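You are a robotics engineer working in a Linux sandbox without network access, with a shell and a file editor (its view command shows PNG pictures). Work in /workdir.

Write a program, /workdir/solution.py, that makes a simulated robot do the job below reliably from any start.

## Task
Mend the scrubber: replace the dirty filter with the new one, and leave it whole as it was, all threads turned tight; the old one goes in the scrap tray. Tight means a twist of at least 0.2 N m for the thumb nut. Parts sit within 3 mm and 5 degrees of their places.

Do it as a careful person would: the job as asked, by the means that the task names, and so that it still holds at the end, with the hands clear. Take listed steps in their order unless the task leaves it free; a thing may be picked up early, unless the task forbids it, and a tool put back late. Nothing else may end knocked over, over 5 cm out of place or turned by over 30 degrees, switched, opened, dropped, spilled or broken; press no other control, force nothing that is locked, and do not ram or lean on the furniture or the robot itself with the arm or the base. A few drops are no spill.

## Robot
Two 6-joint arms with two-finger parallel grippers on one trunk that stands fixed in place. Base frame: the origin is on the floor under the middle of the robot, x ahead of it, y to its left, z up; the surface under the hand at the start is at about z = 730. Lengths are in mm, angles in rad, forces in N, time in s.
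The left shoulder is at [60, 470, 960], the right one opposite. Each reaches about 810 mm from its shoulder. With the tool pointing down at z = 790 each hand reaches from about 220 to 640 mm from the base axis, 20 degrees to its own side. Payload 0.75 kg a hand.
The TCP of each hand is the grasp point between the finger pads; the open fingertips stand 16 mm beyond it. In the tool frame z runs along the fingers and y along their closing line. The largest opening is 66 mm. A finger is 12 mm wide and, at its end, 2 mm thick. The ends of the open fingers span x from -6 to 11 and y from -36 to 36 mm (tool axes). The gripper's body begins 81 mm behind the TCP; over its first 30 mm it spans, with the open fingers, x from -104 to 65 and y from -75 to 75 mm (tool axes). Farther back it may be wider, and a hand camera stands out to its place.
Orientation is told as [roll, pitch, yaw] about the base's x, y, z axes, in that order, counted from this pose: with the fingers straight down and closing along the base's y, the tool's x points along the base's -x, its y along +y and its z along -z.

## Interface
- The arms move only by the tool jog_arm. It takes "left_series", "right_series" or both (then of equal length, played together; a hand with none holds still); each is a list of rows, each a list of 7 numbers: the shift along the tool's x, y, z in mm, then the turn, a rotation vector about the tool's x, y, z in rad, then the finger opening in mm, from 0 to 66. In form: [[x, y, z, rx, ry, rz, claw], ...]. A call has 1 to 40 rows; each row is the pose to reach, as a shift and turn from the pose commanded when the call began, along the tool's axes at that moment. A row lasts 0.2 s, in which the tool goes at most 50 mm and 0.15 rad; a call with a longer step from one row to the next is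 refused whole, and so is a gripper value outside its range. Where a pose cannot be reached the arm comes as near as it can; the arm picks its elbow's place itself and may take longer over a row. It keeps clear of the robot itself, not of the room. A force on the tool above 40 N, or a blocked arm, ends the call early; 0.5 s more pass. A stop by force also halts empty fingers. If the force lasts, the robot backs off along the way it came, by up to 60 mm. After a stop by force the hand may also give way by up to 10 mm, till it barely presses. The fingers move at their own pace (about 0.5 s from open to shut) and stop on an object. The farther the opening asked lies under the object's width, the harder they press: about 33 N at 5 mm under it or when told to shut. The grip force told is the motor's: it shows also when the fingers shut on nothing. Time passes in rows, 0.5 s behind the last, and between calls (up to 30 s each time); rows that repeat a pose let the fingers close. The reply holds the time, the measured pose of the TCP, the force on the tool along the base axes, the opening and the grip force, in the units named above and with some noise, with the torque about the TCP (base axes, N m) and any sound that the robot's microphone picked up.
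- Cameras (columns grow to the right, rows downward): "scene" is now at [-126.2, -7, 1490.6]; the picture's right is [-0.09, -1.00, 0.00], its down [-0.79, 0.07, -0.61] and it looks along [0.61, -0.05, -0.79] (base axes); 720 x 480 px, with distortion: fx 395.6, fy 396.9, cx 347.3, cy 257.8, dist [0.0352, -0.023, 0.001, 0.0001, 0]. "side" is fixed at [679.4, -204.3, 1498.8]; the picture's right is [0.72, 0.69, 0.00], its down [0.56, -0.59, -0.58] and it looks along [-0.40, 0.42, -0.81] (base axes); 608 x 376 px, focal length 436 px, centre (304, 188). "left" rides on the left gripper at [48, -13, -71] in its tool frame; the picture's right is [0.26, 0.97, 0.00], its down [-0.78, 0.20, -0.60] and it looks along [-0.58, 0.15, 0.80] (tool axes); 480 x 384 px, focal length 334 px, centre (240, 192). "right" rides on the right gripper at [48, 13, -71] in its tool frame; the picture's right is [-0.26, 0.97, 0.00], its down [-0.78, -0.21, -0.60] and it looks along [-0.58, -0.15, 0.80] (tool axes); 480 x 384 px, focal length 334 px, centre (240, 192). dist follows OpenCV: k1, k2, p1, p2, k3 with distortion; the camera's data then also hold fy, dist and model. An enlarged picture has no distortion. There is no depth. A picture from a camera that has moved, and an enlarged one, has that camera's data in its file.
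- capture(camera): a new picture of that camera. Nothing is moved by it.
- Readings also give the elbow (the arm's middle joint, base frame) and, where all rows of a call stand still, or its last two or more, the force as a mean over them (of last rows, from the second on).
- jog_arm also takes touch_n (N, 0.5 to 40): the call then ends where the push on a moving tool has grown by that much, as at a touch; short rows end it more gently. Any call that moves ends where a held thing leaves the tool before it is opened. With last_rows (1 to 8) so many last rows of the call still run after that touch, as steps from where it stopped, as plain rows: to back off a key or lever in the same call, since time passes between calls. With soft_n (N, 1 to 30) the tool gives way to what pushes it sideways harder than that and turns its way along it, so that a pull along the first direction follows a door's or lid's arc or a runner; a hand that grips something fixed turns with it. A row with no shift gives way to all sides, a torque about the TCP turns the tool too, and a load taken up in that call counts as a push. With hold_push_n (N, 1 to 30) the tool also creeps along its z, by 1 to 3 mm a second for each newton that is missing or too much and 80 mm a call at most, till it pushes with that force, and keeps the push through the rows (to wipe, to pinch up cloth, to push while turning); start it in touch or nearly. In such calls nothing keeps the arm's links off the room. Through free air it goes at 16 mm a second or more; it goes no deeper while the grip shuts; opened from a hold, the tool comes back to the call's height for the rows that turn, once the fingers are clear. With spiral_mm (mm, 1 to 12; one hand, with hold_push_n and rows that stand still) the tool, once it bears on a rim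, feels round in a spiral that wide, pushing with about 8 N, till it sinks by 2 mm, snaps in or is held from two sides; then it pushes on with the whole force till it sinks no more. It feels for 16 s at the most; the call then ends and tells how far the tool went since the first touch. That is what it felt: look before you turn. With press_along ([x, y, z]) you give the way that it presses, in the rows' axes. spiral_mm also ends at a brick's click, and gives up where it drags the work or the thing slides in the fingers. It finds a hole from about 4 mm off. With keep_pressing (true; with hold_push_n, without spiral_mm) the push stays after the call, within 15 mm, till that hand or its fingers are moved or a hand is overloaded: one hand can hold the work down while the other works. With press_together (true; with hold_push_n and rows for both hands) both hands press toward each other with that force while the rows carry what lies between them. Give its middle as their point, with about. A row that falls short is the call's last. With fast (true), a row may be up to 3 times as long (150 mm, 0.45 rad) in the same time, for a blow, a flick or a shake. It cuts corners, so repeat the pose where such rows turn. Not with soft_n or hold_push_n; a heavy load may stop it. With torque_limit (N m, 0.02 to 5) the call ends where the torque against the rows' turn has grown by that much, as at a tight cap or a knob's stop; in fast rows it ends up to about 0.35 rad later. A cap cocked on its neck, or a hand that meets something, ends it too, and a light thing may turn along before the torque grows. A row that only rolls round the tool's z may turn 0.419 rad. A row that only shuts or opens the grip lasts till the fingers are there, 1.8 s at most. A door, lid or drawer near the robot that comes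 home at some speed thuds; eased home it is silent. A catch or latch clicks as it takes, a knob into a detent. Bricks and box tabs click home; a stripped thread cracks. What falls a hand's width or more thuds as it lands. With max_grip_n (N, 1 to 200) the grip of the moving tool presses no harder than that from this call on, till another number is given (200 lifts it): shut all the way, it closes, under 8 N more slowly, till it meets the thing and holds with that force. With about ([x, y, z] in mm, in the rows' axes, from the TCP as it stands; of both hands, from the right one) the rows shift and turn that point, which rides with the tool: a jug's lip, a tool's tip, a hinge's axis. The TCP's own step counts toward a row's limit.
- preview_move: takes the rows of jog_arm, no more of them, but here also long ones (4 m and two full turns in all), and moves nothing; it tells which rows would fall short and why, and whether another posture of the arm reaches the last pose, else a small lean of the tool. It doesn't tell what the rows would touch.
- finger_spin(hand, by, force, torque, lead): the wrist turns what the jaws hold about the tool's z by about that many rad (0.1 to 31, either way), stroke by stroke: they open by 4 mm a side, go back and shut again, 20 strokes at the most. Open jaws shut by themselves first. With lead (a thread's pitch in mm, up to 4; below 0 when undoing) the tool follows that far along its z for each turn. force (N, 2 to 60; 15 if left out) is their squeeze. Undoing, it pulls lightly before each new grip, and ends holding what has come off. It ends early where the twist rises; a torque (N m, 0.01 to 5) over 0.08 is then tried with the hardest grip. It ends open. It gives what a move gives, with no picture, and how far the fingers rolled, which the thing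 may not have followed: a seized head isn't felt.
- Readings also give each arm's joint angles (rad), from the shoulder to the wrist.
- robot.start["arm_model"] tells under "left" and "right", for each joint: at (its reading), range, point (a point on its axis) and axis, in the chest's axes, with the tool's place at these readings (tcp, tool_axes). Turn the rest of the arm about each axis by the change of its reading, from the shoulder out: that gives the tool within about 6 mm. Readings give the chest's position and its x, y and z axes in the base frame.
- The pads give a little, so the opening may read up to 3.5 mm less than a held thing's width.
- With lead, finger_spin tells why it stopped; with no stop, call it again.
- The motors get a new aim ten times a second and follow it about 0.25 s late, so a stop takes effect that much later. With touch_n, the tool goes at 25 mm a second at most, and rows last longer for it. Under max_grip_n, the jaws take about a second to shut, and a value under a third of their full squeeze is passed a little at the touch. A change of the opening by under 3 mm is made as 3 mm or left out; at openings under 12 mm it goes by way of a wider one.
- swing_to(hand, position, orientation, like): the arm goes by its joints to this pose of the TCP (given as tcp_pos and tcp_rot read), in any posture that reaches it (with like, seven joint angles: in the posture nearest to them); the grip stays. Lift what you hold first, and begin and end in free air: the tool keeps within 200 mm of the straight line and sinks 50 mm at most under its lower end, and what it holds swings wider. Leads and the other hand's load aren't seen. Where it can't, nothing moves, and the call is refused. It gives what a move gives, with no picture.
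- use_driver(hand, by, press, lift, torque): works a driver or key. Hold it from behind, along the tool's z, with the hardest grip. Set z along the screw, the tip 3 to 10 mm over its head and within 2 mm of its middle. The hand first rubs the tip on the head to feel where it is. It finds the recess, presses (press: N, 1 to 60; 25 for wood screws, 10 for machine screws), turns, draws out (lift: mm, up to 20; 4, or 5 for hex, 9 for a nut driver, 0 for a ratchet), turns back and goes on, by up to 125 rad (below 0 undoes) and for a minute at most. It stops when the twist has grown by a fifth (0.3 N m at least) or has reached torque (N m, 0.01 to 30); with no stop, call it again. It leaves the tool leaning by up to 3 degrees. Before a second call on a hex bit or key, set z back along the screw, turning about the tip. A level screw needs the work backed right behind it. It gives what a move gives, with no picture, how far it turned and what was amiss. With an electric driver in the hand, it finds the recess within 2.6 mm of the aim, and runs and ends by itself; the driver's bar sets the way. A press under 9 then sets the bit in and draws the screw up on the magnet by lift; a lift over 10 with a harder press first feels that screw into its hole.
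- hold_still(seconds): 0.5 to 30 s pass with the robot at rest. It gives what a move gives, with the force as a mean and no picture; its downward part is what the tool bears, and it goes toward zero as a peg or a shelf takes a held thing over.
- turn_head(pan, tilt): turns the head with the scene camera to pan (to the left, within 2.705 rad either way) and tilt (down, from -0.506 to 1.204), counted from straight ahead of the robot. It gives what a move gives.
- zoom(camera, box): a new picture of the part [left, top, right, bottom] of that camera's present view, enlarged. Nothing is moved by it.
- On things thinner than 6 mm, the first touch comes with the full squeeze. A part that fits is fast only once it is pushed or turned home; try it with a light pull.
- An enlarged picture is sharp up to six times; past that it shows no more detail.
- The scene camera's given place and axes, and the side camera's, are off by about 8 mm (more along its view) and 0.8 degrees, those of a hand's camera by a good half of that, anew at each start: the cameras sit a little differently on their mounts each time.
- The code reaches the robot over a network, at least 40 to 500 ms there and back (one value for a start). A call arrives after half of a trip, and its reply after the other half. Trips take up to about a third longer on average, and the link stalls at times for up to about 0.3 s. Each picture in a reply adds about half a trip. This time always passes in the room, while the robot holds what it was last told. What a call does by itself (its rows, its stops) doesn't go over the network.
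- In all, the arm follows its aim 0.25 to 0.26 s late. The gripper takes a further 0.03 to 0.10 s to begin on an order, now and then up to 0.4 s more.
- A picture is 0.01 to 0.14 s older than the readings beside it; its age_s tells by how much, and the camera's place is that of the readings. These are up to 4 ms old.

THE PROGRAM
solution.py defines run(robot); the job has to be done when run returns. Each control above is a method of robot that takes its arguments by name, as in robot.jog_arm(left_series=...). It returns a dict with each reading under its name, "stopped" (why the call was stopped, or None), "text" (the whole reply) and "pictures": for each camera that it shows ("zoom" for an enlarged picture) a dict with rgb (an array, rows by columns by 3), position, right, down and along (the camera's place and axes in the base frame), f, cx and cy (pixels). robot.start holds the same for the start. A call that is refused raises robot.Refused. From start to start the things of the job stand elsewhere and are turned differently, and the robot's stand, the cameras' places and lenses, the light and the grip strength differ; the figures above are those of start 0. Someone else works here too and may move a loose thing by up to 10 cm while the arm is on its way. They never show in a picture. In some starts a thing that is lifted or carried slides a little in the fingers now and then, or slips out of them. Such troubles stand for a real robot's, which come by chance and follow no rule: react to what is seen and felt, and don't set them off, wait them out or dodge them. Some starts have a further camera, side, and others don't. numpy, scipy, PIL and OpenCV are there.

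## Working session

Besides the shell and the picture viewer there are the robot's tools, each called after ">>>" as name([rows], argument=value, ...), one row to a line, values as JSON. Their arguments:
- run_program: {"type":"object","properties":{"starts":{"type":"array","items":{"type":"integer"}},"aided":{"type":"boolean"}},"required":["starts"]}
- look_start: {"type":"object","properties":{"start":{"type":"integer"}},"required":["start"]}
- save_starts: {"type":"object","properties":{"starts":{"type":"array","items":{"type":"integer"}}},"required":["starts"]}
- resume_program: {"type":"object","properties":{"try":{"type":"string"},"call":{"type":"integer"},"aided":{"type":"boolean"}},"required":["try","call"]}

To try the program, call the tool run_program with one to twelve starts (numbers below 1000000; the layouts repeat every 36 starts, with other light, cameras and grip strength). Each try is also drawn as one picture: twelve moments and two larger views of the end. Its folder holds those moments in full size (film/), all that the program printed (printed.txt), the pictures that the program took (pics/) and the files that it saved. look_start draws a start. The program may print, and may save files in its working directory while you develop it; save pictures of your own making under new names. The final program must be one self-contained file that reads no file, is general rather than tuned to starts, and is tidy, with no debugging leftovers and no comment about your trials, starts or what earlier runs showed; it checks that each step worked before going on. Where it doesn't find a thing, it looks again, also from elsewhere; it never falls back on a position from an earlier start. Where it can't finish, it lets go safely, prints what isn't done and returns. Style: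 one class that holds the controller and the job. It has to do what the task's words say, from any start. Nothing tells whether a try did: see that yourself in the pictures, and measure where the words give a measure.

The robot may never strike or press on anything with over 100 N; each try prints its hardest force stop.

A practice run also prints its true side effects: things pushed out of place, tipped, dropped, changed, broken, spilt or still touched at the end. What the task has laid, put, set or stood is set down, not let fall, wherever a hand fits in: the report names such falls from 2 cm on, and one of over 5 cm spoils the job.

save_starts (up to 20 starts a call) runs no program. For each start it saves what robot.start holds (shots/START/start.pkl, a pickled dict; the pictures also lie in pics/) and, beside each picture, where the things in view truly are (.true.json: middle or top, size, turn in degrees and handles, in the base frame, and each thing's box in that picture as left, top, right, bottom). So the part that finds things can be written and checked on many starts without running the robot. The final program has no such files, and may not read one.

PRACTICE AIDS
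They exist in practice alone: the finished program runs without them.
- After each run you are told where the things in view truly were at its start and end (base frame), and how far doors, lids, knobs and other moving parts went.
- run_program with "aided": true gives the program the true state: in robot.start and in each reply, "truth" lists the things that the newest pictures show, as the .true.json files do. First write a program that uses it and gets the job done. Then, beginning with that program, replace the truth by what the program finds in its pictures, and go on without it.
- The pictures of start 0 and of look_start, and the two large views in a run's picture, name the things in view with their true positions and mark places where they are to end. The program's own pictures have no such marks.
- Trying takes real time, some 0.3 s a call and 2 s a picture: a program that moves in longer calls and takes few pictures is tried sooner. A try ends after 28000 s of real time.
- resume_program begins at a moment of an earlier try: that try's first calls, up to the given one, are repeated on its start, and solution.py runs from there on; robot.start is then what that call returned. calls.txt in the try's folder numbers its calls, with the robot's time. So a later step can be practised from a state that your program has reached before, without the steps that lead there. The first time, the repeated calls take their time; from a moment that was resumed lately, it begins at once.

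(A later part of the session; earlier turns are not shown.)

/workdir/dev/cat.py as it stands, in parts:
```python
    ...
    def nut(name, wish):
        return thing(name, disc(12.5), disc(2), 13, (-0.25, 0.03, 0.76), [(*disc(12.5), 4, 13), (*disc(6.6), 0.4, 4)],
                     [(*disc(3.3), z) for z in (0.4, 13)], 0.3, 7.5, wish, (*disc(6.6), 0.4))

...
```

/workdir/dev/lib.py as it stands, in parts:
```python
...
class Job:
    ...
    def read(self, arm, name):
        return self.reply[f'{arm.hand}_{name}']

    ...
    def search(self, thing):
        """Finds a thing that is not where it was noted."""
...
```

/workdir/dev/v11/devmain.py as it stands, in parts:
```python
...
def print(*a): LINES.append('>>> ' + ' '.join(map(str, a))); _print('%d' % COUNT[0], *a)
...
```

View /tmp/a.png

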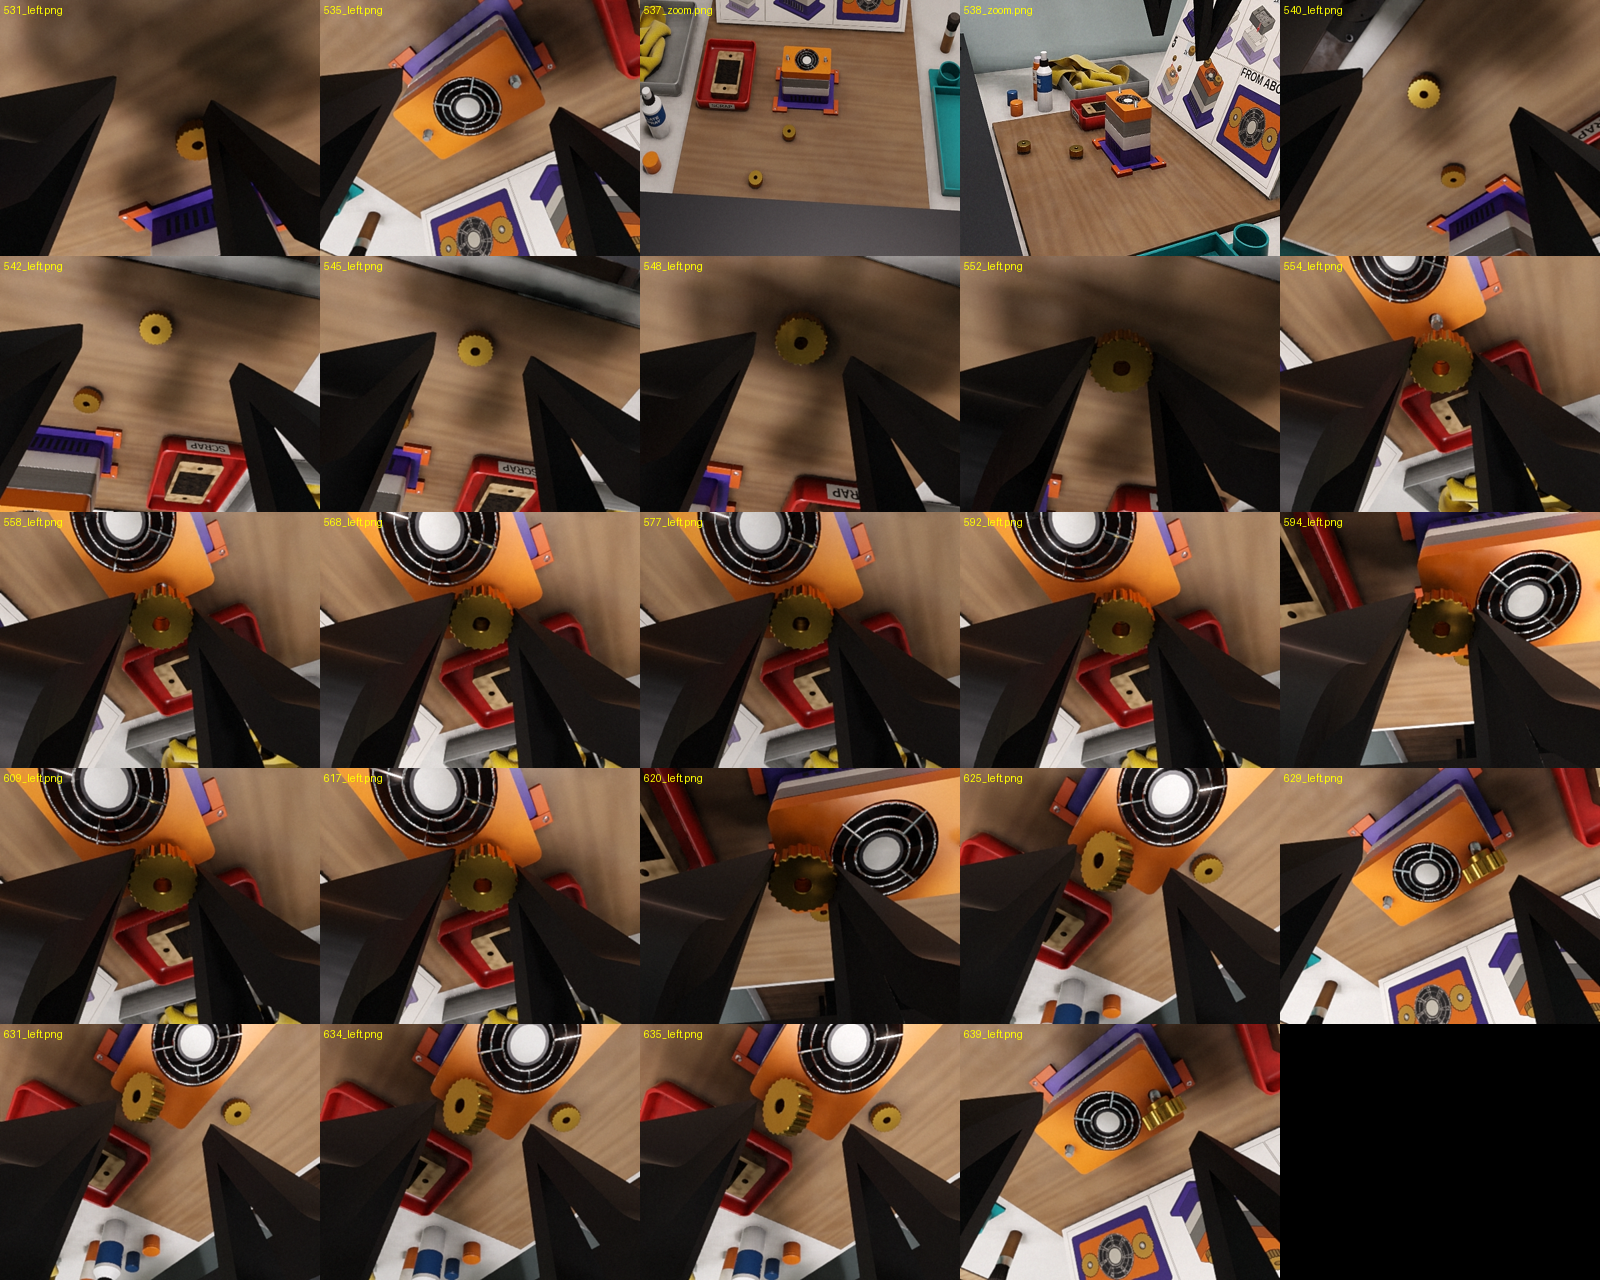

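```bash
cd /workdir/runs; python - <<'EOF'
import glob,re,os
import numpy as np
# backward rolls with the nut gripped
rows=[]
for d in sorted(glob.glob('03[2346]_*')):
    step=None; nut=None; prev=None
    L=open(d+'/trace.txt').read().split('\n')
    for i,l in enumerate(L):
        m=re.search(r'===== (\d+)',l)
        if m: step=int(m.group(1))
        m=re.search(r'TRUE.*nut (.*)',l)
        if m: nut=m.group(1)
        m=re.search(r'^(\d+) t\d+ roll J7 (\S+) gap (\S+) \S+ F \[(.*)\] M (\S+) \[(.*)\]',l)
        if m and float(m.group(3))>20 and float(m.group(3))<27:
            j=float(m.group(2)); M=float(m.group(5))
            if j>2.6 and step in (9,10) and not (M>0.1): rows.append((d,step,int(m.group(1)),j,M,nut,m.group(4)))
for r in rows: print(*r)
print('--- unscrew: moment at the end of full strokes, by true height')
from collections import defaultdict
H=defaultdict(list)
for d in sorted(glob.glob('03[236]_*')):
    step=None; nut=None
    for l in open(d+'/trace.txt'):
        m=re.search(r'===== (\d+)',l)
        if m: step=int(m.group(1))
        m=re.search(r'TRUE.*nut (.*)',l)
        if m: nut=m.group(1).split()[-1]
        m=re.search(r'^(\d+) t\d+ roll J7 (\S+) gap (\S+) \S+ F \[(.*)\] M (\S+) \[(.*)\]',l)
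        if m and 20<float(m.group(3))<27 and step in (1,2) and float(m.group(2))>-1.5:
            H[int(nut.split(',')[2])].append(float(m.group(5)))
for z in sorted(H): print(z,len(H[z]),np.percentile(H[z],[0,5,25,50,75,95,100]).round(2))
print(sorted(H[835]))
EOF
```

```text
032_start154 9 589 2.737 0.01 430,70,835,59,0 0.3, -0.9, -0.2
032_start154 9 601 2.749 -0.07 431,70,834,105,0 -0.5, 1.1, 2.8
032_start154 9 605 2.749 0.0 431,70,834,105,0 1.9, -0.6, 6.3
032_start154 9 618 2.743 0.0 431,70,833,149,0 -0.9, 2.6, -1.6
032_start154 9 632 2.746 0.04 431,70,832,-165,0 -4.8, 4.4, -0.6
032_start154 9 645 2.744 -0.04 431,70,832,-121,0 -4.5, 3.6, -0.1
032_start154 9 658 2.744 0.02 431,70,831,-76,0 -0.5, 1.9, 0.2
032_start154 9 671 2.742 0.02 431,71,830,-31,0 -0.6, 1.5, 0.3
032_start154 9 686 2.744 -0.02 431,71,829,167,0 -1.4, 1.4, 3.5
032_start154 9 711 2.745 -0.01 431,70,829,117,0 4.7, -3.8, 1.3
032_start154 10 773 2.745 0.0 429,-1,836,58,0 -2.4, 4.1, 0.0
032_start154 10 783 2.752 -0.05 430,-2,834,102,0 -6.0, 7.2, -0.7
032_start154 10 795 2.747 0.06 430,-2,833,145,0 -1.2, 0.2, 1.9
032_start154 10 805 2.758 -0.01 431,-2,832,-172,0 4.7, -6.1, 1.8
032_start154 10 816 2.746 -0.02 431,-2,832,-128,0 1.7, -1.1, 5.1
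032_start154 10 823 2.742 -0.02 431,-2,832,-128,0 5.3, -5.5, 5.9
032_start154 10 835 2.752 0.0 431,-2,831,-84,0 3.8, -4.6, 1.1
032_start154 10 845 2.752 -0.03 429,70,830,115,1 429,-2,831,77,1 -3.4, 4.9, -0.4
032_start154 10 851 2.744 0.01 431,-1,832,77,1 -0.9, 4.0, 0.2
032_start154 10 873 2.744 -0.03 430,71,829,115,0 430,-1,830,-36,0 -8.2, 9.8, 0.0
032_start154 10 876 2.744 0.0 430,71,829,115,0 430,-1,830,-36,0 5.1, -6.5, 10.1
032_start154 10 889 2.751 -0.01 430,-2,829,158,0 -1.4, 0.2, 1.9
032_start154 10 893 2.749 0.0 430,-2,829,158,0 2.7, -4.0, 1.8
032_start154 10 920 2.738 0.07 431,-2,829,124,0 4.9, -8.0, 7.0
032_start154 10 938 2.745 -0.02 430,-2,829,115,0 8.3, -9.6, 3.2
032_start154 10 943 2.742 0.05 430,-2,829,115,0 0.6, -0.9, 2.7
032_start154 10 947 2.742 0.01 430,-2,829,115,0 1.9, -3.0, 4.4
032_start154 10 949 2.742 -0.03 430,-2,829,115,0 -3.0, 3.7, -0.1
032_start154 10 970 2.742 0.01 430,-2,829,111,0 4.1, -5.5, 2.3
032_start155 9 502 2.745 0.0 430,121,835,59,0 -0.4, 0.8, 1.0
032_start155 9 513 2.747 0.01 431,121,834,105,0 -0.5, 0.7, -0.1
032_start155 9 526 2.749 -0.01 430,121,833,149,0 -2.2, 1.9, 0.4
032_start155 9 537 2.744 -0.05 431,121,833,-167,0 -2.0, 3.2, -0.1
032_start155 9 541 2.738 0.02 431,121,833,-167,0 -2.8, 2.0, 1.2
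032_start155 9 554 2.743 0.01 429,121,832,-122,1 -0.7, 2.7, 1.2
032_start155 9 569 2.747 0.01 430,121,831,-77,0 2.4, -1.8, 4.5
032_start155 9 580 2.745 0.0 431,121,830,-32,1 -2.5, 3.7, 0.7
032_start155 9 591 2.742 0.01 430,122,830,167,1 1.4, -1.3, 1.5
032_start155 9 613 2.744 0.02 431,121,829,119,0 0.5, -0.4, 4.0
032_start155 10 674 2.749 -0.02 430,49,835,60,0 2.8, -2.0, 0.4
032_start155 10 688 2.743 0.02 430,49,834,105,0 -3.4, 3.8, -0.3
032_start155 10 704 2.749 -0.03 430,49,833,150,0 4.7, -4.6, 8.4
032_start155 10 716 2.745 0.02 430,49,832,-166,0 -3.3, 3.6, 0.4
032_start155 10 728 2.743 -0.02 430,49,832,-121,0 2.4, -1.9, 1.7
032_start155 10 742 2.742 0.01 430,49,831,-76,0 -7.1, 7.4, 0.3
032_start155 10 756 2.747 0.01 430,48,830,-31,0 1.8, -2.3, 2.8
032_start155 10 771 2.747 -0.04 430,49,829,167,0 -0.6, 1.4, 1.0
032_start155 10 792 2.747 -0.01 430,49,829,121,0 -2.0, 1.2, 3.1
032_start155 10 799 2.735 0.0 430,49,829,121,0 -2.5, 2.5, -0.3
032_start155 10 804 2.733 0.0 428,49,830,121,1 2.7, -0.8, 1.8
032_start155 10 808 2.73 0.03 430,49,829,121,0 1.8, -1.6, 4.7
032_start155 10 827 2.745 -0.02 430,49,829,114,0 -6.2, 6.4, -0.2
032_start156 9 462 2.742 -0.04 430,71,835,61,0 0.4, 0.3, 2.8
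032_start156 9 474 2.744 0.0 430,71,834,105,0 -2.8, 2.8, -1.1
032_start156 9 488 2.747 0.04 430,71,833,150,0 0.9, -2.2, 6.3
032_start156 9 502 2.742 -0.06 430,71,832,-167,0 -2.2, 1.6, -0.3
032_start156 9 514 2.743 0.01 431,71,832,-122,1 3.0, -4.4, 7.8
032_start156 9 527 2.744 0.03 431,71,831,-76,0 -1.3, 0.1, 1.3
032_start156 9 539 2.745 0.03 431,71,830,-33,1 -5.6, 5.6, 0.3
032_start156 9 556 2.74 -0.02 430,71,829,164,0 -1.3, 1.9, 0.7
032_start156 9 577 2.745 0.02 430,71,829,121,0 1.6, -2.5, 4.4
032_start156 9 596 2.744 0.01 430,71,829,116,0 4.3, -5.3, 7.0
032_start156 9 610 2.744 0.03 430,71,829,114,0 -4.6, 6.3, 0.0
032_start156 9 623 2.747 -0.01 430,71,829,114,0 -2.1, 2.5, -0.2
032_start156 10 674 2.745 -0.05 430,-1,835,59,0 -3.2, 3.3, -0.1
032_start156 10 686 2.747 0.02 430,-1,834,103,0 -0.8, 1.4, 3.3
032_start156 10 697 2.75 -0.01 430,-1,833,145,0 3.7, -6.4, 2.5
032_start156 10 710 2.745 0.01 431,-1,833,-171,0 -0.8, 1.1, 1.8
032_start156 10 725 2.748 0.01 431,-1,832,-128,0 1.6, -3.4, 3.1
032_start156 10 738 2.75 0.05 430,-1,831,-83,0 1.4, -2.1, 5.2
032_start156 10 751 2.744 -0.01 430,-1,830,-40,0 -2.5, 2.4, -0.3
032_start156 10 766 2.745 0.04 430,-1,829,161,0 5.7, -7.2, 6.8
032_start156 10 787 2.749 0.06 430,-1,829,120,0 7.1, -8.2, 7.5
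032_start156 10 805 2.749 0.0 430,-1,829,115,0 -3.9, 5.9, -0.2
032_start158 9 606 2.747 0.03 432,70,835,58,1 3.6, -4.6, 7.1
032_start158 9 621 2.749 0.0 431,70,834,104,0 -7.0, 5.9, 0.3
032_start158 9 632 2.75 -0.03 431,71,833,148,0 -2.5, 3.3, 0.0
032_start158 9 645 2.745 0.03 431,71,833,-167,0 -4.8, 5.1, -0.2
032_start158 9 661 2.744 0.02 431,71,832,-121,0 1.6, 0.8, 4.9
032_start158 9 675 2.742 0.0 431,71,831,-77,0 -0.4, 1.1, 1.3
032_start158 9 689 2.747 0.05 431,71,830,-33,0 -1.7, 1.8, 0.6
032_start158 9 702 2.745 -0.01 431,71,829,165,0 3.9, -4.7, 3.5
032_start158 9 722 2.742 0.02 431,71,829,120,0 -3.3, 4.8, -0.4
032_start158 9 741 2.749 0.02 431,71,829,114,0 -5.0, 5.6, -0.1
032_start158 10 794 2.744 -0.04 430,-1,835,102,0 8.2, -9.2, 6.1
032_start158 10 809 2.738 0.02 430,-1,834,147,0 -0.8, 0.7, 0.2
032_start158 10 823 2.74 -0.02 430,-1,833,-168,0 -4.1, 3.4, 0.1
032_start158 10 830 2.735 0.04 430,-1,833,-168,0 6.4, -9.4, 6.7
032_start158 10 833 2.736 -0.03 430,0,835,-168,1 -7.8, 10.2, -0.6
032_start158 10 846 2.744 0.0 429,-1,833,-122,0 5.9, -7.5, 8.1
032_start158 10 859 2.743 -0.05 430,-1,832,-76,0 -0.2, 1.0, 0.0
032_start158 10 873 2.745 -0.03 430,-2,831,-32,0 -0.7, 0.2, 0.0
032_start158 10 877 2.745 0.0 430,-2,831,-32,0 -5.7, 8.7, 0.0
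032_start158 10 890 2.747 0.01 430,-2,830,13,0 6.9, -9.0, 6.8
032_start158 10 903 2.738 -0.03 430,-1,829,-150,0 6.6, -7.8, 8.8
032_start158 10 924 2.744 0.0 430,-1,829,160,0 5.9, -7.7, 6.4
032_start158 10 927 2.745 0.05 430,-1,829,160,0 5.9, -7.4, 4.1
032_start159 9 566 2.744 0.0 430,71,835,61,0 -6.5, 5.6, -0.3
032_start159 9 578 2.745 -0.02 431,71,834,106,0 -0.9, 0.9, 2.5
032_start159 9 591 2.74 -0.01 431,71,833,151,0 -4.9, 5.1, -0.3
032_start159 9 596 2.741 0.01 431,71,833,151,0 -2.0, 2.1, -0.3
032_start159 9 609 2.756 -0.01 431,71,832,-163,0 1.3, -1.4, 2.0
032_start159 9 622 2.746 0.05 431,71,832,-119,0 -4.6, 4.5, 0.7
032_start159 9 636 2.743 -0.08 431,71,831,-74,0 0.5, -0.7, 1.4
032_start159 9 648 2.747 0.04 431,71,830,-28,0 -2.2, 2.7, 0.4
032_start159 9 659 2.742 -0.04 431,71,829,171,0 -4.6, 4.8, -0.1
032_start159 9 682 2.745 0.04 431,70,829,120,0 -0.1, -0.7, 3.9
032_start159 10 741 2.745 0.0 430,-1,835,57,0 5.5, -5.6, 5.1
032_start159 10 752 2.749 -0.01 430,-1,834,101,0 -0.2, 0.5, 6.9
032_start159 10 762 2.75 0.02 430,-1,834,101,0 -7.7, 10.8, -0.5
032_start159 10 766 2.746 -0.05 430,-1,834,101,0 -2.8, 2.5, 0.5
032_start159 10 778 2.748 0.03 430,71,832,116,1 430,-1,837,145,1 -8.2, 10.5, -4.5
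032_start159 10 792 2.745 0.03 431,-1,832,-171,0 -0.5, 1.3, 1.1
032_start159 10 805 2.742 0.04 431,-2,832,-126,0 3.4, -5.0, 0.8
032_start159 10 817 2.745 0.0 430,-2,831,-81,0 6.8, -8.3, 5.9
032_start159 10 828 2.75 0.05 431,-2,830,-38,0 4.9, -6.2, 7.6
032_start159 10 840 2.742 0.05 430,-2,829,162,0 -3.6, 3.8, -0.9
032_start159 10 847 2.736 0.0 430,-2,829,162,0 -3.3, 4.3, -0.2
032_start159 10 857 2.735 -0.01 430,-2,829,162,0 -7.8, 9.6, 1.1
032_start159 10 875 2.749 -0.01 430,-2,829,121,0 2.4, -3.9, 0.8
032_start159 10 885 2.747 0.0 430,-2,829,121,0 5.0, -7.2, 7.0
032_start159 10 903 2.744 0.0 430,-2,829,111,0 -2.1, 3.7, 0.2
032_start160 9 491 2.738 0.06 479,122,835,53,1 1.5, -1.0, 2.9
032_start160 9 504 2.744 -0.02 480,121,834,98,0 -4.1, 3.5, 0.0
032_start160 9 521 2.746 0.02 481,121,833,143,0 -0.8, 2.7, 0.7
032_start160 9 534 2.745 0.0 480,121,832,-173,0 -2.5, 1.5, 1.7
032_start160 9 547 2.748 -0.04 481,121,832,-129,0 -0.1, -0.4, 1.0
032_start160 9 558 2.749 -0.01 481,121,831,-86,0 -2.4, 2.1, 1.1
032_start160 9 571 2.745 -0.01 481,121,830,-41,0 -3.2, 2.9, 0.9
032_start160 9 585 2.748 0.02 481,121,829,157,0 2.1, -1.9, 1.6
032_start160 9 607 2.745 0.0 481,121,829,115,0 2.6, -1.5, 3.6
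032_start160 10 744 2.754 -0.04 481,48,835,-167,0 4.6, -4.1, 0.4
032_start160 10 757 2.741 0.0 480,49,834,-123,0 -2.4, 1.7, -1.2
032_start160 10 769 2.744 0.0 480,49,833,-79,0 0.0, -0.4, 1.3
032_start160 10 781 2.744 0.03 480,49,832,-34,0 0.2, 0.2, 1.9
032_start160 10 792 2.749 0.05 480,49,832,9,0 -7.1, 6.9, 0.5
032_start160 10 807 2.741 0.01 481,49,831,53,0 -8.4, 8.6, 0.8
032_start160 10 820 2.742 0.02 481,48,830,98,0 3.0, -3.2, 2.4
032_start160 10 831 2.747 -0.04 480,49,830,-63,1 1.4, -0.4, 2.2
032_start160 10 851 2.747 0.02 480,49,829,-104,0 -7.9, 6.5, 0.1
032_start160 10 870 2.749 0.03 480,48,829,-110,0 -6.9, 6.6, 0.1
032_start161 9 486 2.752 -0.02 430,121,835,59,0 -2.1, 1.9, -0.5
032_start161 9 497 2.74 0.05 432,121,835,103,1 0.8, -3.1, 3.6
032_start161 9 509 2.745 0.01 431,121,833,149,0 0.7, 0.6, 2.2
032_start161 9 522 2.75 0.06 431,121,833,-166,0 0.7, -2.5, 2.6
032_start161 9 535 2.744 -0.01 431,121,832,-122,0 -2.5, 3.1, 0.9
032_start161 9 539 2.742 0.07 431,121,832,-122,0 0.1, -1.3, 10.0
032_start161 9 553 2.74 -0.01 432,121,831,-77,1 -3.5, 1.9, 0.7
032_start161 9 566 2.749 0.0 431,121,830,-32,0 2.6, -2.1, 3.4
032_start161 9 579 2.745 0.01 431,121,829,167,0 1.5, -2.0, 4.5
032_start161 9 599 2.744 0.04 431,121,829,122,0 0.3, 0.7, 3.2
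032_start161 10 653 2.751 -0.04 431,48,835,60,0 0.6, -0.9, 3.4
032_start161 10 667 2.745 -0.01 431,48,834,105,0 -0.7, 1.2, -0.4
032_start161 10 679 2.747 -0.02 431,48,833,150,0 -0.3, 1.6, 0.0
032_start161 10 683 2.745 -0.05 431,48,833,150,0 -2.6, 5.3, 0.8
032_start161 10 699 2.747 -0.01 431,48,833,-165,0 -5.6, 6.5, 0.3
032_start161 10 715 2.742 0.01 430,47,832,-121,1 -4.9, 5.0, 0.0
032_start161 10 730 2.742 0.01 430,48,831,-75,0 3.8, -4.0, 3.4
032_start161 10 742 2.746 -0.02 430,49,830,-31,0 -2.6, 3.9, 0.6
032_start161 10 757 2.744 0.03 430,49,829,168,0 1.7, -1.2, 1.9
032_start161 10 780 2.742 -0.02 430,49,829,117,0 4.0, -3.8, 0.5
032_start161 10 790 2.741 0.05 430,49,829,117,0 4.5, -6.0, 7.6
032_start162 9 529 2.745 -0.03 381,70,835,104,0 -1.4, 2.9, 0.5
032_start162 9 542 2.746 -0.04 381,71,834,147,0 0.0, -0.6, 0.7
032_start162 9 554 2.746 -0.01 380,71,833,-169,0 2.4, 0.5, 4.3
032_start162 9 567 2.747 -0.01 380,71,832,-124,0 2.2, -2.5, 4.5
032_start162 9 581 2.742 -0.01 380,71,832,-80,0 1.3, -0.6, 2.2
032_start162 9 595 2.744 -0.02 380,71,831,-34,0 3.5, -3.9, 2.6
032_start162 9 607 2.749 0.01 380,71,830,10,0 -3.0, 4.6, 0.1
032_start162 9 620 2.742 -0.02 380,71,829,-151,0 -0.4, 0.3, 1.8
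032_start162 9 641 2.748 0.0 379,71,829,165,0 1.0, 1.6, 2.5
032_start162 9 645 2.745 0.0 379,71,829,165,0 2.6, -1.8, 0.2
032_start162 10 705 2.748 -0.02 379,-1,835,105,0 -4.2, 7.7, 0.2
032_start162 10 718 2.745 -0.04 379,-1,834,150,0 5.5, -4.9, 3.6
032_start162 10 731 2.743 -0.02 379,-1,833,-164,0 -5.8, 8.8, -0.6
032_start162 10 747 2.749 -0.04 379,-1,833,-119,0 6.7, -6.7, 5.3
032_start162 10 753 2.751 -0.03 378,71,830,157,1 1.3, -1.9, 0.9
032_start162 10 767 2.747 -0.03 379,0,832,-74,0 6.9, -6.8, 7.2
032_start162 10 778 2.745 -0.01 379,-1,831,-28,0 -6.2, 9.9, -0.3
032_start162 10 791 2.742 -0.03 380,-2,830,17,0 -4.9, 8.9, 0.3
032_start162 10 809 2.748 0.01 378,71,830,157,1 378,-1,830,-145,1 2.2, -3.4, 0.4
032_start162 10 817 2.744 0.0 380,71,829,157,0 -1.2, 2.6, -0.7
032_start162 10 839 2.735 0.02 379,-1,829,166,0 -2.7, 5.8, 0.3
032_start163 9 554 2.747 0.03 430,71,835,103,0 -2.0, 3.3, -0.2
032_start163 9 567 2.747 0.0 431,71,834,149,0 -0.8, -0.9, 2.2
032_start163 9 581 2.738 0.0 431,71,834,-166,0 1.0, 0.8, 2.3
032_start163 9 586 2.739 -0.03 431,71,834,-166,0 -0.9, 0.7, 2.0
032_start163 9 599 2.748 -0.01 431,70,832,-121,0 -3.1, 2.4, 1.1
032_start163 9 604 2.745 0.01 431,70,832,-121,0 -4.9, 3.3, 0.5
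032_start163 9 615 2.743 0.0 431,71,832,-76,0 -2.0, 2.7, -0.2
032_start163 9 627 2.747 -0.04 431,71,831,-31,0 -0.6, 0.7, 3.3
032_start163 9 640 2.748 0.02 431,71,830,14,0 1.1, -1.8, 2.7
032_start163 9 653 2.751 0.01 431,71,829,-147,0 -1.2, 2.0, 0.7
032_start163 9 673 2.748 -0.05 431,71,829,169,0 0.5, -2.1, 5.8
032_start163 9 692 2.749 0.07 431,71,829,159,0 -5.7, 4.8, -0.3
032_start163 10 747 2.743 0.0 431,71,830,157,1 431,-1,835,56,1 -4.9, 6.2, 0.8
032_start163 10 753 2.742 0.03 431,71,830,157,1 431,-1,835,56,1 3.4, -4.5, 3.0
032_start163 10 764 2.744 0.01 431,-1,834,102,0 5.6, -6.3, 5.7
032_start163 10 776 2.749 0.0 430,-1,833,147,0 1.6, -3.4, 0.8
032_start163 10 791 2.739 -0.01 433,71,830,157,1 433,-1,834,-169,1 -6.8, 8.1, -0.5
032_start163 10 805 2.747 -0.01 431,70,829,157,0 431,-2,832,-123,0 4.2, -6.2, 5.2
032_start163 10 817 2.74 -0.04 431,-2,831,-80,0 -1.2, 0.4, 2.1
032_start163 10 822 2.745 0.02 433,70,830,157,1 433,-2,831,-80,1 -7.9, 8.9, 0.9
032_start163 10 835 2.749 -0.01 431,70,830,157,0 431,-2,830,-35,0 3.7, -7.2, 7.5
032_start163 10 846 2.752 -0.07 431,-1,829,163,0 4.8, -4.5, 10.4
032_start163 10 865 2.743 0.03 430,-1,829,120,0 4.9, -6.6, 6.9
032_start163 10 882 2.748 0.04 430,-2,829,111,0 0.7, -0.8, 3.6
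032_start164 9 521 2.746 -0.01 430,71,835,61,0 -4.6, 3.1, 1.4
032_start164 9 536 2.745 -0.01 430,71,834,106,0 2.3, -2.7, 2.9
032_start164 9 548 2.746 -0.01 430,71,833,151,0 -0.6, 0.5, 0.9
032_start164 9 561 2.747 -0.02 431,71,832,-165,0 -0.8, 2.6, 0.3
032_start164 9 574 2.744 -0.04 430,71,832,-121,0 -3.9, 4.0, 0.6
032_start164 9 587 2.742 -0.02 430,71,831,-76,0 1.3, -2.0, 1.8
032_start164 9 598 2.749 0.0 430,71,830,-31,0 1.0, -0.8, 0.6
032_start164 9 611 2.744 -0.03 430,72,830,166,1 1.5, -3.0, 1.7
032_start164 9 635 2.747 0.03 430,71,829,125,0 2.3, -2.4, -0.3
032_start164 9 638 2.742 0.0 430,71,829,125,0 -1.4, 0.7, 1.3
032_start164 10 690 2.745 -0.06 429,-1,836,102,1 7.7, -8.0, 5.9
032_start164 10 708 2.749 0.0 430,-1,834,145,0 3.2, -4.8, 6.3
032_start164 10 719 2.745 0.05 430,-2,833,-172,0 -2.6, 2.3, 0.1
032_start164 10 731 2.747 0.02 430,-1,832,-129,0 4.6, -5.6, 5.4
032_start164 10 743 2.746 0.0 430,-1,832,-85,0 -2.6, 4.3, 0.1
032_start164 10 755 2.744 0.03 430,-1,831,-42,0 -2.0, 3.5, 0.0
032_start164 10 766 2.744 0.01 430,-1,830,3,0 7.1, -8.2, 3.9
032_start164 10 778 2.745 -0.01 431,-1,830,-159,1 -6.5, 7.0, -0.6
032_start164 10 798 2.744 0.0 430,-2,829,166,0 2.3, -4.8, 0.9
032_start165 9 497 2.742 0.0 430,70,835,56,0 -0.2, 2.9, 0.3
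032_start165 9 511 2.742 0.04 430,71,834,101,0 -1.2, 0.9, 0.2
032_start165 9 523 2.745 0.0 431,71,833,147,0 -3.3, 2.5, 0.8
032_start165 9 538 2.745 0.04 430,71,832,-169,0 -2.1, 1.9, 0.5
032_start165 9 551 2.742 -0.01 431,71,832,-123,0 -0.9, 1.6, 0.4
032_start165 9 564 2.742 0.04 431,71,831,-78,0 4.3, -4.5, 6.9
032_start165 9 577 2.746 0.02 430,71,830,-33,0 -0.2, 0.1, 0.1
032_start165 9 589 2.745 -0.01 431,71,829,164,0 4.8, -3.3, 4.9
032_start165 9 610 2.743 0.04 430,71,829,119,0 -1.4, 3.2, 0.2
< truncated lines 236-520 >
...rt5010 10 735 2.743 -0.03 430,71,829,59,0 430,-1,831,7,0 -6.3, 8.6, 0.3
036_start5010 10 748 2.745 0.02 430,-1,830,53,0 2.7, -5.4, 9.8
036_start5010 10 754 2.749 -0.02 430,-1,830,53,0 5.8, -6.5, 0.8
036_start5010 10 766 2.742 0.06 430,-1,829,103,0 2.7, -5.4, 4.5
036_start5010 10 786 2.747 -0.05 430,-1,829,62,0 5.6, -6.5, 0.7
036_start5010 10 791 2.747 0.05 430,-1,829,62,0 -2.7, 3.0, -0.9
036_start5010 10 811 2.75 -0.01 430,-1,829,55,0 8.0, -10.1, 4.8
036_start5011 9 482 2.734 -0.07 435,70,838,143,1 -2.5, 5.2, 7.9
036_start5011 9 509 2.745 -0.02 430,71,835,-171,0 3.2, -3.1, 5.8
036_start5011 9 524 2.735 0.02 430,71,834,-126,0 0.5, 0.4, 0.7
036_start5011 9 536 2.745 0.04 431,71,833,-81,0 -2.2, 0.5, 1.5
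036_start5011 9 550 2.744 0.02 431,71,832,-36,0 -4.7, 4.2, -0.5
036_start5011 9 563 2.738 0.0 430,71,831,10,0 2.4, -1.3, 4.1
036_start5011 9 576 2.742 0.03 430,71,830,55,0 0.9, -2.4, 4.5
036_start5011 9 589 2.747 0.0 431,71,830,105,0 1.2, -2.2, 3.1
036_start5011 9 614 2.755 0.05 431,71,829,55,0 0.5, -3.1, 9.6
036_start5011 9 634 2.744 0.03 431,71,829,51,0 2.5, -0.9, 1.8
036_start5011 10 684 2.743 -0.05 432,-1,835,139,1 2.6, -2.9, 0.5
036_start5011 10 697 2.744 -0.01 430,71,829,49,0 430,-1,834,-175,0 4.9, -6.5, 3.7
036_start5011 10 709 2.748 -0.02 430,-1,833,-130,0 -7.9, 9.7, -0.2
036_start5011 10 718 2.742 0.01 430,-1,832,-85,0 -7.5, 8.8, 0.1
036_start5011 10 731 2.748 0.03 430,-1,831,-41,0 -8.0, 10.5, 0.8
036_start5011 10 744 2.739 0.02 430,-1,830,4,0 -4.3, 4.2, 0.1
036_start5011 10 758 2.743 -0.02 431,-1,829,56,0 4.5, -7.2, 7.3
036_start5011 10 780 2.742 0.02 430,-1,829,7,0 -1.5, 3.5, 0.3
036_start5011 10 786 2.735 0.0 430,-1,829,7,0 -8.7, 9.6, -0.4
036_start5011 10 791 2.735 -0.01 430,-1,829,7,0 3.5, -4.7, 6.6
036_start5011 10 809 2.749 0.0 430,-2,829,2,0 -6.5, 8.8, -1.1
036_start5011 10 826 2.749 0.09 430,-1,829,0,0 -0.7, -1.4, 1.6
036_start5016 9 506 2.74 -0.01 430,70,835,-170,0 2.2, -1.2, 4.6
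036_start5016 9 519 2.751 0.05 430,70,834,-125,0 -0.7, 1.7, 3.3
036_start5016 9 532 2.748 0.03 431,71,833,-80,0 2.1, -3.3, 3.7
036_start5016 9 547 2.741 -0.02 431,71,832,-35,0 2.8, -3.6, 2.4
036_start5016 9 560 2.744 0.02 430,71,831,11,0 1.6, -2.2, 5.9
036_start5016 9 571 2.745 0.0 431,71,830,56,0 -4.0, 3.9, -0.2
036_start5016 9 585 2.742 -0.04 430,70,829,108,0 -2.6, 2.4, 0.0
036_start5016 9 605 2.749 0.03 430,71,829,57,0 -1.8, 3.2, -0.4
036_start5016 10 664 2.749 0.03 429,71,831,53,1 429,-1,837,-171,1 -4.5, 7.9, -3.9
036_start5016 10 676 2.747 0.02 428,71,830,53,1 428,-1,834,-126,1 -1.7, 3.5, 0.0
036_start5016 10 690 2.745 0.03 430,-1,833,-82,0 -0.2, -1.1, 3.9
036_start5016 10 701 2.746 0.0 430,-1,832,-37,0 4.6, -6.0, 5.3
036_start5016 10 714 2.749 0.02 430,-1,831,5,0 -8.4, 9.0, 0.9
036_start5016 10 730 2.747 -0.03 430,-2,830,49,0 7.0, -9.9, 6.3
036_start5016 10 743 2.745 -0.02 430,-1,829,102,0 6.8, -7.9, 4.3
036_start5016 10 766 2.745 0.04 430,-1,829,2,0 -3.4, 4.3, 0.4
036_start5016 10 784 2.745 0.0 430,-1,829,2,0 7.5, -8.4, 7.1
036_start5017 9 532 2.719 -0.38 431,120,835,84,0 -3.1, 1.3, 7.3
036_start5017 9 550 2.705 -0.29 430,122,836,45,0 -0.1, -2.4, 5.3
036_start5017 9 570 2.732 -0.02 430,121,835,44,1 1.0, -1.2, 9.3
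036_start5017 9 628 2.737 -0.06 430,121,835,-34,0 -1.3, -0.6, 11.0
036_start5017 9 629 2.749 -0.02 430,121,835,-34,0 -0.9, -0.3, 11.2
036_start5017 9 652 2.745 -0.07 433,123,838,-33,1 -3.0, 4.7, 10.5
036_start5017 9 677 2.746 -0.01 430,122,835,12,0 -2.6, 1.9, 0.2
036_start5017 9 690 2.748 0.04 430,121,834,57,0 0.5, -1.8, 3.5
036_start5017 9 703 2.746 0.0 431,121,833,102,1 2.5, -1.2, 2.5
036_start5017 9 714 2.747 0.01 431,121,832,147,1 -5.0, 5.2, -1.2
036_start5017 9 726 2.744 0.01 431,121,831,-168,0 1.2, -1.3, 1.2
036_start5017 9 739 2.737 -0.03 431,121,830,-124,0 0.4, -0.8, -0.8
036_start5017 9 751 2.747 -0.04 430,121,829,-73,0 -1.9, 1.3, 1.1
036_start5017 9 773 2.743 0.04 430,121,829,-123,0 -2.2, 2.4, -0.9
036_start5017 10 834 2.745 0.05 430,49,835,146,0 3.6, -3.0, 2.1
036_start5017 10 846 2.744 0.03 432,121,830,-126,1 432,49,834,-169,1 1.4, -2.7, 2.0
036_start5017 10 860 2.74 0.01 430,121,830,-126,0 430,49,833,-124,0 2.5, -2.1, 2.2
036_start5017 10 871 2.744 0.03 430,49,832,-79,0 3.7, -5.7, 4.7
036_start5017 10 884 2.747 -0.01 432,121,830,-127,1 -3.0, 1.8, 0.2
036_start5017 10 897 2.745 0.0 430,121,830,-127,0 430,49,830,11,0 0.2, -1.7, 4.3
036_start5017 10 910 2.747 -0.02 430,49,829,62,0 -0.3, -0.6, 1.5
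036_start5017 10 932 2.744 0.04 430,49,829,13,0 2.5, -4.2, 5.7
036_start5017 10 953 2.749 0.01 430,49,829,9,0 0.4, 0.4, -0.3
036_start5018 9 598 2.754 0.03 430,71,835,145,0 -1.9, 0.1, 0.0
036_start5018 9 615 2.736 -0.01 431,71,834,-170,0 -0.9, 0.7, 4.0
036_start5018 9 629 2.745 0.01 431,71,833,-124,0 -1.0, 0.7, 0.9
036_start5018 9 640 2.747 0.03 431,71,832,-79,0 -1.3, 1.4, 0.0
036_start5018 9 652 2.745 0.02 431,71,831,-34,0 -4.2, 5.0, 0.1
036_start5018 9 665 2.742 0.0 431,71,830,11,0 -0.8, 1.3, 2.6
036_start5018 9 681 2.743 0.03 431,71,829,62,0 5.3, -3.4, 3.1
036_start5018 9 703 2.746 0.1 430,71,829,10,0 -4.5, 4.9, 0.4
036_start5018 9 722 2.742 0.03 430,71,829,6,0 -5.6, 5.5, 0.1
036_start5018 10 782 2.747 -0.06 430,71,832,3,1 430,-1,838,134,1 -8.6, 12.0, -5.6
036_start5018 10 787 2.747 0.0 431,71,829,3,0 431,-1,835,134,0 -2.6, 1.7, -0.7
036_start5018 10 797 2.751 -0.01 431,-2,834,179,1 1.5, -2.1, 0.4
036_start5018 10 809 2.747 -0.02 431,-2,833,-139,0 -4.0, 6.6, 1.4
036_start5018 10 822 2.749 0.02 431,71,834,3,0 431,-1,837,-95,0 -8.6, 11.5, -5.2
036_start5018 10 831 2.746 -0.02 431,70,829,3,0 431,-2,832,-95,0 -9.1, 11.2, -0.2
036_start5018 10 839 2.745 0.02 431,71,831,3,0 431,-1,834,-95,0 -8.9, 11.6, 0.1
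036_start5018 10 845 2.743 -0.03 431,70,829,3,0 431,-2,832,-95,0 5.2, -5.9, 6.3
036_start5018 10 858 2.751 -0.01 431,71,829,4,0 431,-1,831,-50,0 -8.8, 10.2, 0.2
036_start5018 10 873 2.745 0.03 431,-1,830,-4,0 1.6, -4.1, 1.7
036_start5018 10 886 2.742 0.01 431,-2,829,48,0 -4.8, 4.7, -0.6
036_start5018 10 892 2.742 0.0 431,-2,829,48,0 1.2, -1.0, 2.4
036_start5018 10 895 2.742 0.0 431,-2,829,48,0 -3.1, 3.7, -0.4
036_start5018 10 925 2.745 0.0 431,69,833,4,2 431,-3,835,1,2 4.1, -4.9, 5.4
036_start5018 10 1002 2.744 -0.02 431,71,829,4,0 430,-1,829,-94,0 -8.2, 11.0, -0.2
036_start5018 10 1006 2.739 -0.05 431,71,829,4,0 430,-1,829,-94,0 -2.0, 2.3, 1.5
036_start5018 10 1024 2.745 -0.04 431,71,829,4,0 430,-1,829,-94,0 0.7, -0.9, 1.5
036_start5019 9 525 2.724 -0.2 430,71,835,48,0 -5.5, 5.9, 5.6
036_start5019 9 542 2.699 -0.34 430,71,836,-8,0 0.3, -2.2, 4.3
036_start5019 9 556 2.74 0.02 428,69,838,-6,1 -1.8, 1.1, 1.1
036_start5020 9 502 2.742 0.01 482,121,835,-171,1 4.1, -4.5, 5.2
036_start5020 9 515 2.747 0.02 481,121,834,-125,0 3.9, -2.8, 4.5
036_start5020 9 527 2.747 0.01 481,121,833,-80,0 1.9, -2.2, 5.9
036_start5020 9 538 2.751 -0.04 481,120,832,-36,0 -5.3, 5.0, 0.3
036_start5020 9 551 2.747 0.01 481,120,831,9,0 -2.7, 2.9, 0.1
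036_start5020 9 563 2.749 0.03 481,120,830,54,0 0.5, -1.3, 2.6
036_start5020 9 574 2.745 -0.03 481,120,830,106,0 1.3, 0.4, 2.1
036_start5020 9 598 2.752 0.04 480,121,829,57,0 -2.3, 1.9, 0.9
036_start5020 10 655 2.744 -0.01 480,49,835,147,0 -3.3, 2.5, 0.0
036_start5020 10 666 2.749 0.04 480,48,834,-169,0 -8.3, 8.6, -1.1
036_start5020 10 678 2.749 -0.02 480,48,833,-126,0 -0.7, 1.5, 1.9
036_start5020 10 684 2.745 0.04 480,48,833,-126,0 1.5, -1.4, 0.2
036_start5020 10 696 2.747 -0.03 479,120,830,53,1 -7.8, 8.0, -0.1
036_start5020 10 708 2.747 -0.02 481,120,830,53,0 481,48,831,-37,0 7.3, -6.8, 6.8
036_start5020 10 721 2.749 0.01 480,49,830,8,0 -8.8, 8.7, 0.3
036_start5020 10 735 2.74 0.02 480,49,829,59,0 -8.2, 7.2, 0.9
036_start5020 10 756 2.747 -0.01 480,48,829,13,0 4.8, -3.6, 6.5
036_start5021 9 581 2.748 0.03 430,121,835,-171,0 -3.0, 2.1, 0.2
036_start5021 9 594 2.741 0.02 430,121,834,-126,0 -4.2, 4.1, 0.0
036_start5021 9 606 2.751 0.0 430,121,833,-80,0 -1.6, 2.5, 0.3
036_start5021 9 618 2.744 0.06 430,121,832,-36,0 0.8, -2.6, 3.3
036_start5021 9 630 2.744 -0.03 430,121,831,8,0 -3.5, 2.1, 0.7
036_start5021 9 642 2.746 0.03 431,121,831,53,1 -0.6, 0.8, 1.4
036_start5021 9 654 2.747 -0.03 431,121,830,103,1 -2.2, 2.4, -0.2
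036_start5021 9 676 2.746 0.05 429,121,830,55,0 4.5, -4.5, 2.1
036_start5021 10 744 2.749 -0.01 430,48,835,146,0 -2.2, 3.0, -0.2
036_start5021 10 757 2.744 -0.01 430,49,834,-169,0 0.6, -2.0, 1.4
036_start5021 10 773 2.74 0.0 430,49,833,-124,0 6.1, -8.2, 5.2
036_start5021 10 785 2.746 0.03 430,49,832,-79,0 1.3, -1.1, 3.8
036_start5021 10 796 2.747 0.0 430,49,831,-36,0 -2.7, 2.4, 0.5
036_start5021 10 810 2.744 0.02 430,49,830,9,0 1.3, -1.4, 1.0
036_start5021 10 824 2.745 0.0 430,49,829,62,0 -1.2, 1.9, 0.2
036_start5021 10 843 2.749 -0.03 430,121,829,53,0 430,49,829,18,0 -4.7, 4.9, -0.1
036_start5022 9 549 2.742 -0.01 381,71,835,145,0 -0.9, 1.0, 0.2
036_start5022 9 562 2.745 0.02 380,71,834,-171,0 1.3, -1.3, 4.3
036_start5022 9 575 2.738 0.05 380,71,833,-126,0 1.9, -0.8, 2.7
036_start5022 9 590 2.741 -0.03 380,71,832,-80,0 -0.7, 2.5, 2.1
036_start5022 9 596 2.735 0.02 380,71,832,-80,0 0.7, -2.5, 2.0
036_start5022 9 608 2.745 -0.01 380,71,831,-35,0 0.2, 1.0, 2.0
036_start5022 9 621 2.744 0.0 381,71,830,11,0 -5.4, 4.8, -0.7
036_start5022 9 634 2.745 -0.03 381,71,829,62,0 3.8, -2.8, 6.3
036_start5022 9 658 2.746 0.04 380,71,829,8,0 0.2, -1.6, 2.1
036_start5022 10 716 2.749 0.03 380,-3,835,142,1 -4.6, 6.2, 0.5
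036_start5022 10 720 2.747 0.01 380,-3,835,142,1 -5.5, 8.9, -0.1
036_start5022 10 735 2.742 -0.02 380,-2,834,-174,0 -1.7, 0.7, 1.4
036_start5022 10 748 2.748 -0.03 380,-2,833,-128,0 -2.1, 3.9, 0.2
036_start5022 10 751 2.744 0.0 380,-2,833,-128,0 -6.4, 8.5, 0.1
036_start5022 10 764 2.749 0.02 380,-2,832,-83,0 -0.1, -0.6, 1.0
036_start5022 10 777 2.742 -0.02 380,-2,831,-39,0 1.9, -1.8, 0.9
036_start5022 10 789 2.743 -0.02 380,-2,830,7,0 -4.6, 6.3, -0.1
036_start5022 10 803 2.745 0.0 380,-2,829,59,0 -4.4, 7.3, -0.4
036_start5022 10 829 2.747 0.0 380,-2,829,8,0 2.3, -1.0, -0.1
036_start5023 9 493 2.744 0.03 430,71,835,-172,0 -0.3, -0.4, 5.5
036_start5023 9 509 2.744 0.0 430,71,834,-126,0 -1.3, 1.0, 0.4
036_start5023 9 522 2.747 0.03 430,71,833,-82,0 -1.6, 0.2, -0.2
036_start5023 9 536 2.742 0.0 430,71,832,-37,0 -1.4, 3.5, 0.5
036_start5023 9 550 2.747 0.04 428,71,832,6,1 -4.6, 5.4, -0.4
036_start5023 9 562 2.747 0.02 430,71,830,51,0 -2.2, 0.6, 1.2
036_start5023 9 574 2.749 0.03 430,71,829,101,0 1.3, -1.4, 0.4
036_start5023 9 597 2.742 -0.02 430,71,829,56,0 -1.3, 0.4, 1.0
036_start5023 10 652 2.737 -0.01 430,-2,835,143,0 -4.1, 5.1, -0.5
036_start5023 10 663 2.748 0.02 429,-1,834,-171,0 3.4, -3.4, 4.2
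036_start5023 10 677 2.742 -0.05 430,-1,833,-127,0 4.5, -4.2, 4.0
036_start5023 10 691 2.74 -0.04 430,-1,832,-82,0 -3.9, 4.7, 0.6
036_start5023 10 707 2.747 -0.02 429,-1,831,-36,0 1.2, -0.8, 0.6
036_start5023 10 719 2.744 -0.01 430,-1,830,9,0 4.5, -5.3, 3.6
036_start5023 10 731 2.745 -0.02 429,0,830,60,0 4.7, -5.6, 1.0
036_start5023 10 736 2.744 -0.01 429,0,830,60,0 6.3, -8.3, 6.1
036_start5023 10 757 2.747 0.03 429,-1,829,7,0 -7.1, 9.0, -0.3
036_start5023 10 761 2.749 0.0 429,-1,829,7,0 4.7, -4.5, 4.0
036_start5023 10 771 2.745 0.04 430,71,831,52,0 429,-1,831,7,0 -6.9, 9.2, -0.3
036_start5024 9 521 2.729 -0.08 429,73,836,87,2 4.7, -4.8, 6.0
036_start5024 9 529 2.738 -0.03 429,80,834,88,1 1.8, 0.2, 10.0
036_start5024 9 586 2.744 -0.03 430,71,835,178,0 0.4, 0.2, 1.7
036_start5024 9 599 2.749 0.02 430,71,834,-137,0 4.0, -3.4, 5.5
036_start5024 9 611 2.74 0.0 430,71,833,-93,0 1.1, -1.0, 0.7
036_start5024 9 625 2.744 0.02 430,71,832,-47,0 2.4, -1.7, 5.2
036_start5024 9 637 2.744 0.02 430,71,831,-2,0 -1.1, 0.4, 0.9
036_start5024 9 649 2.742 -0.02 431,71,830,44,0 -2.9, 3.6, 1.2
036_start5024 9 661 2.747 0.03 430,71,829,94,0 -1.2, 1.8, 1.4
036_start5024 9 682 2.742 0.0 431,71,829,44,0 2.8, -2.6, 0.7
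036_start5024 10 725 2.732 -0.01 431,-1,835,95,0 2.8, -5.3, 9.8
036_start5024 10 754 2.75 -0.02 430,71,831,36,1 430,-1,837,138,1 -7.2, 9.0, -4.6
036_start5024 10 765 2.747 0.04 430,-1,834,-175,0 2.8, -5.0, 4.2
036_start5024 10 776 2.745 0.02 430,-1,833,-130,0 5.3, -6.3, 10.1
036_start5024 10 789 2.749 0.03 430,-1,832,-84,0 5.0, -7.6, 4.8
036_start5024 10 801 2.751 -0.04 430,-1,831,-40,0 2.5, -1.0, 3.8
036_start5024 10 813 2.747 0.01 430,-1,830,4,0 0.9, -0.7, 2.1
036_start5024 10 825 2.745 0.02 430,-1,829,56,0 2.0, -4.0, 7.6
036_start5024 10 831 2.742 -0.04 430,-1,829,56,0 -5.4, 6.3, 0.1
036_start5024 10 853 2.745 0.02 429,71,831,36,1 428,-1,832,5,1 -7.4, 9.6, -0.4
036_start5024 10 870 2.749 0.1 429,-1,829,-10,0 2.8, -4.5, 5.7
036_start5024 10 876 2.749 -0.01 429,-1,829,-10,0 -5.4, 7.7, 0.5
036_start5024 10 901 2.743 0.01 430,71,829,37,0 430,-1,829,-96,0 -3.5, 4.2, 0.1
036_start5024 10 903 2.743 -0.01 429,0,831,-96,1 -7.2, 10.1, -0.3
036_start5024 10 910 2.742 -0.04 429,-1,829,-96,0 -7.3, 9.0, 1.0
--- unscrew: moment at the end of full strokes, by true height
745 1 [0. 0. 0. 0. 0. 0. 0.]
830 70 [-0.09 -0.07 -0.05 -0.04 -0.02  0.    0.01]
831 75 [-0.1  -0.07 -0.05 -0.03 -0.02  0.01  0.02]
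832 71 [-0.08 -0.07 -0.05 -0.04 -0.02 -0.    0.01]
833 72 [-0.08 -0.06 -0.05 -0.03 -0.02  0.    0.02]
834 71 [-0.09 -0.08 -0.05 -0.04 -0.03 -0.01  0.02]
835 261 [-0.1  -0.08 -0.05 -0.03 -0.02  0.01  0.03]
836 19 [-0.06 -0.05 -0.03 -0.02 -0.01  0.    0.01]
[-0.1, -0.1, -0.09, -0.09, -0.09, -0.08, -0.08, -0.08, -0.08, -0.08, -0.08, -0.08, -0.08, -0.08, -0.07, -0.07, -0.07, -0.07, -0.07, -0.07, -0.07, -0.07, -0.07, -0.07, -0.07, -0.07, -0.07, -0.07, -0.07, -0.06, -0.06, -0.06, -0.06, -0.06, -0.06, -0.06, -0.06, -0.06, -0.06, -0.06, -0.06, -0.06, -0.06, -0.06, -0.06, -0.06, -0.06, -0.06, -0.06, -0.06, -0.06, -0.06, -0.06, -0.06, -0.05, -0.05, -0.05, -0.05, -0.05, -0.05, -0.05, -0.05, -0.05, -0.05, -0.05, -0.05, -0.05, -0.05, -0.05, -0.05, -0.05, -0.05, -0.05, -0.05, -0.05, -0.05, -0.05, -0.05, -0.05, -0.05, -0.05, -0.05, -0.05, -0.05, -0.05, -0.05, -0.05, -0.04, -0.04, -0.04, -0.04, -0.04, -0.04, -0.04, -0.04, -0.04, -0.04, -0.04, -0.04, -0.04, -0.04, -0.04, -0.04, -0.04, -0.04, -0.04, -0.04, -0.04, -0.04, -0.04, -0.04, -0.04, -0.04, -0.04, -0.04, -0.04, -0.04, -0.04, -0.04, -0.04, -0.03, -0.03, -0.03, -0.03, -0.03, -0.03, -0.03, -0.03, -0.03, -0.03, -0.03, -0.03, -0.03, -0.03, -0.03, -0.03, -0.03, -0.03, -0.03, -0.03, -0.03, -0.03, -0.03, -0.03, -0.03, -0.03, -0.03, -0.03, -0.03, -0.03, -0.03, -0.03, -0.03, -0.03, -0.03, -0.03, -0.03, -0.03, -0.02, -0.02, -0.02, -0.02, -0.02, -0.02, -0.02, -0.02, -0.02, -0.02, -0.02, -0.02, -0.02, -0.02, -0.02, -0.02, -0.02, -0.02, -0.02, -0.02, -0.02, -0.02, -0.02, -0.02, -0.02, -0.02, -0.02, -0.02, -0.02, -0.02, -0.02, -0.02, -0.02, -0.02, -0.02, -0.02, -0.02, -0.02, -0.02, -0.02, -0.02, -0.02, -0.02, -0.02, -0.02, -0.02, -0.01, -0.01, -0.01, -0.01, -0.01, -0.01, -0.01, -0.01, -0.01, -0.01, -0.01, -0.01, -0.01, -0.01, -0.01, -0.01, -0.01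, -0.01, -0.01, -0.01, -0.01, -0.01, -0.01, -0.01, -0.01, 0.0, 0.0, 0.0, 0.0, 0.0, 0.0, 0.0, 0.0, 0.0, 0.0, 0.0, 0.0, 0.0, 0.0, 0.0, 0.0, 0.0, 0.0, 0.01, 0.01, 0.01, 0.01, 0.01, 0.01, 0.01, 0.02, 0.02, 0.02, 0.02, 0.02, 0.03, 0.03]
```

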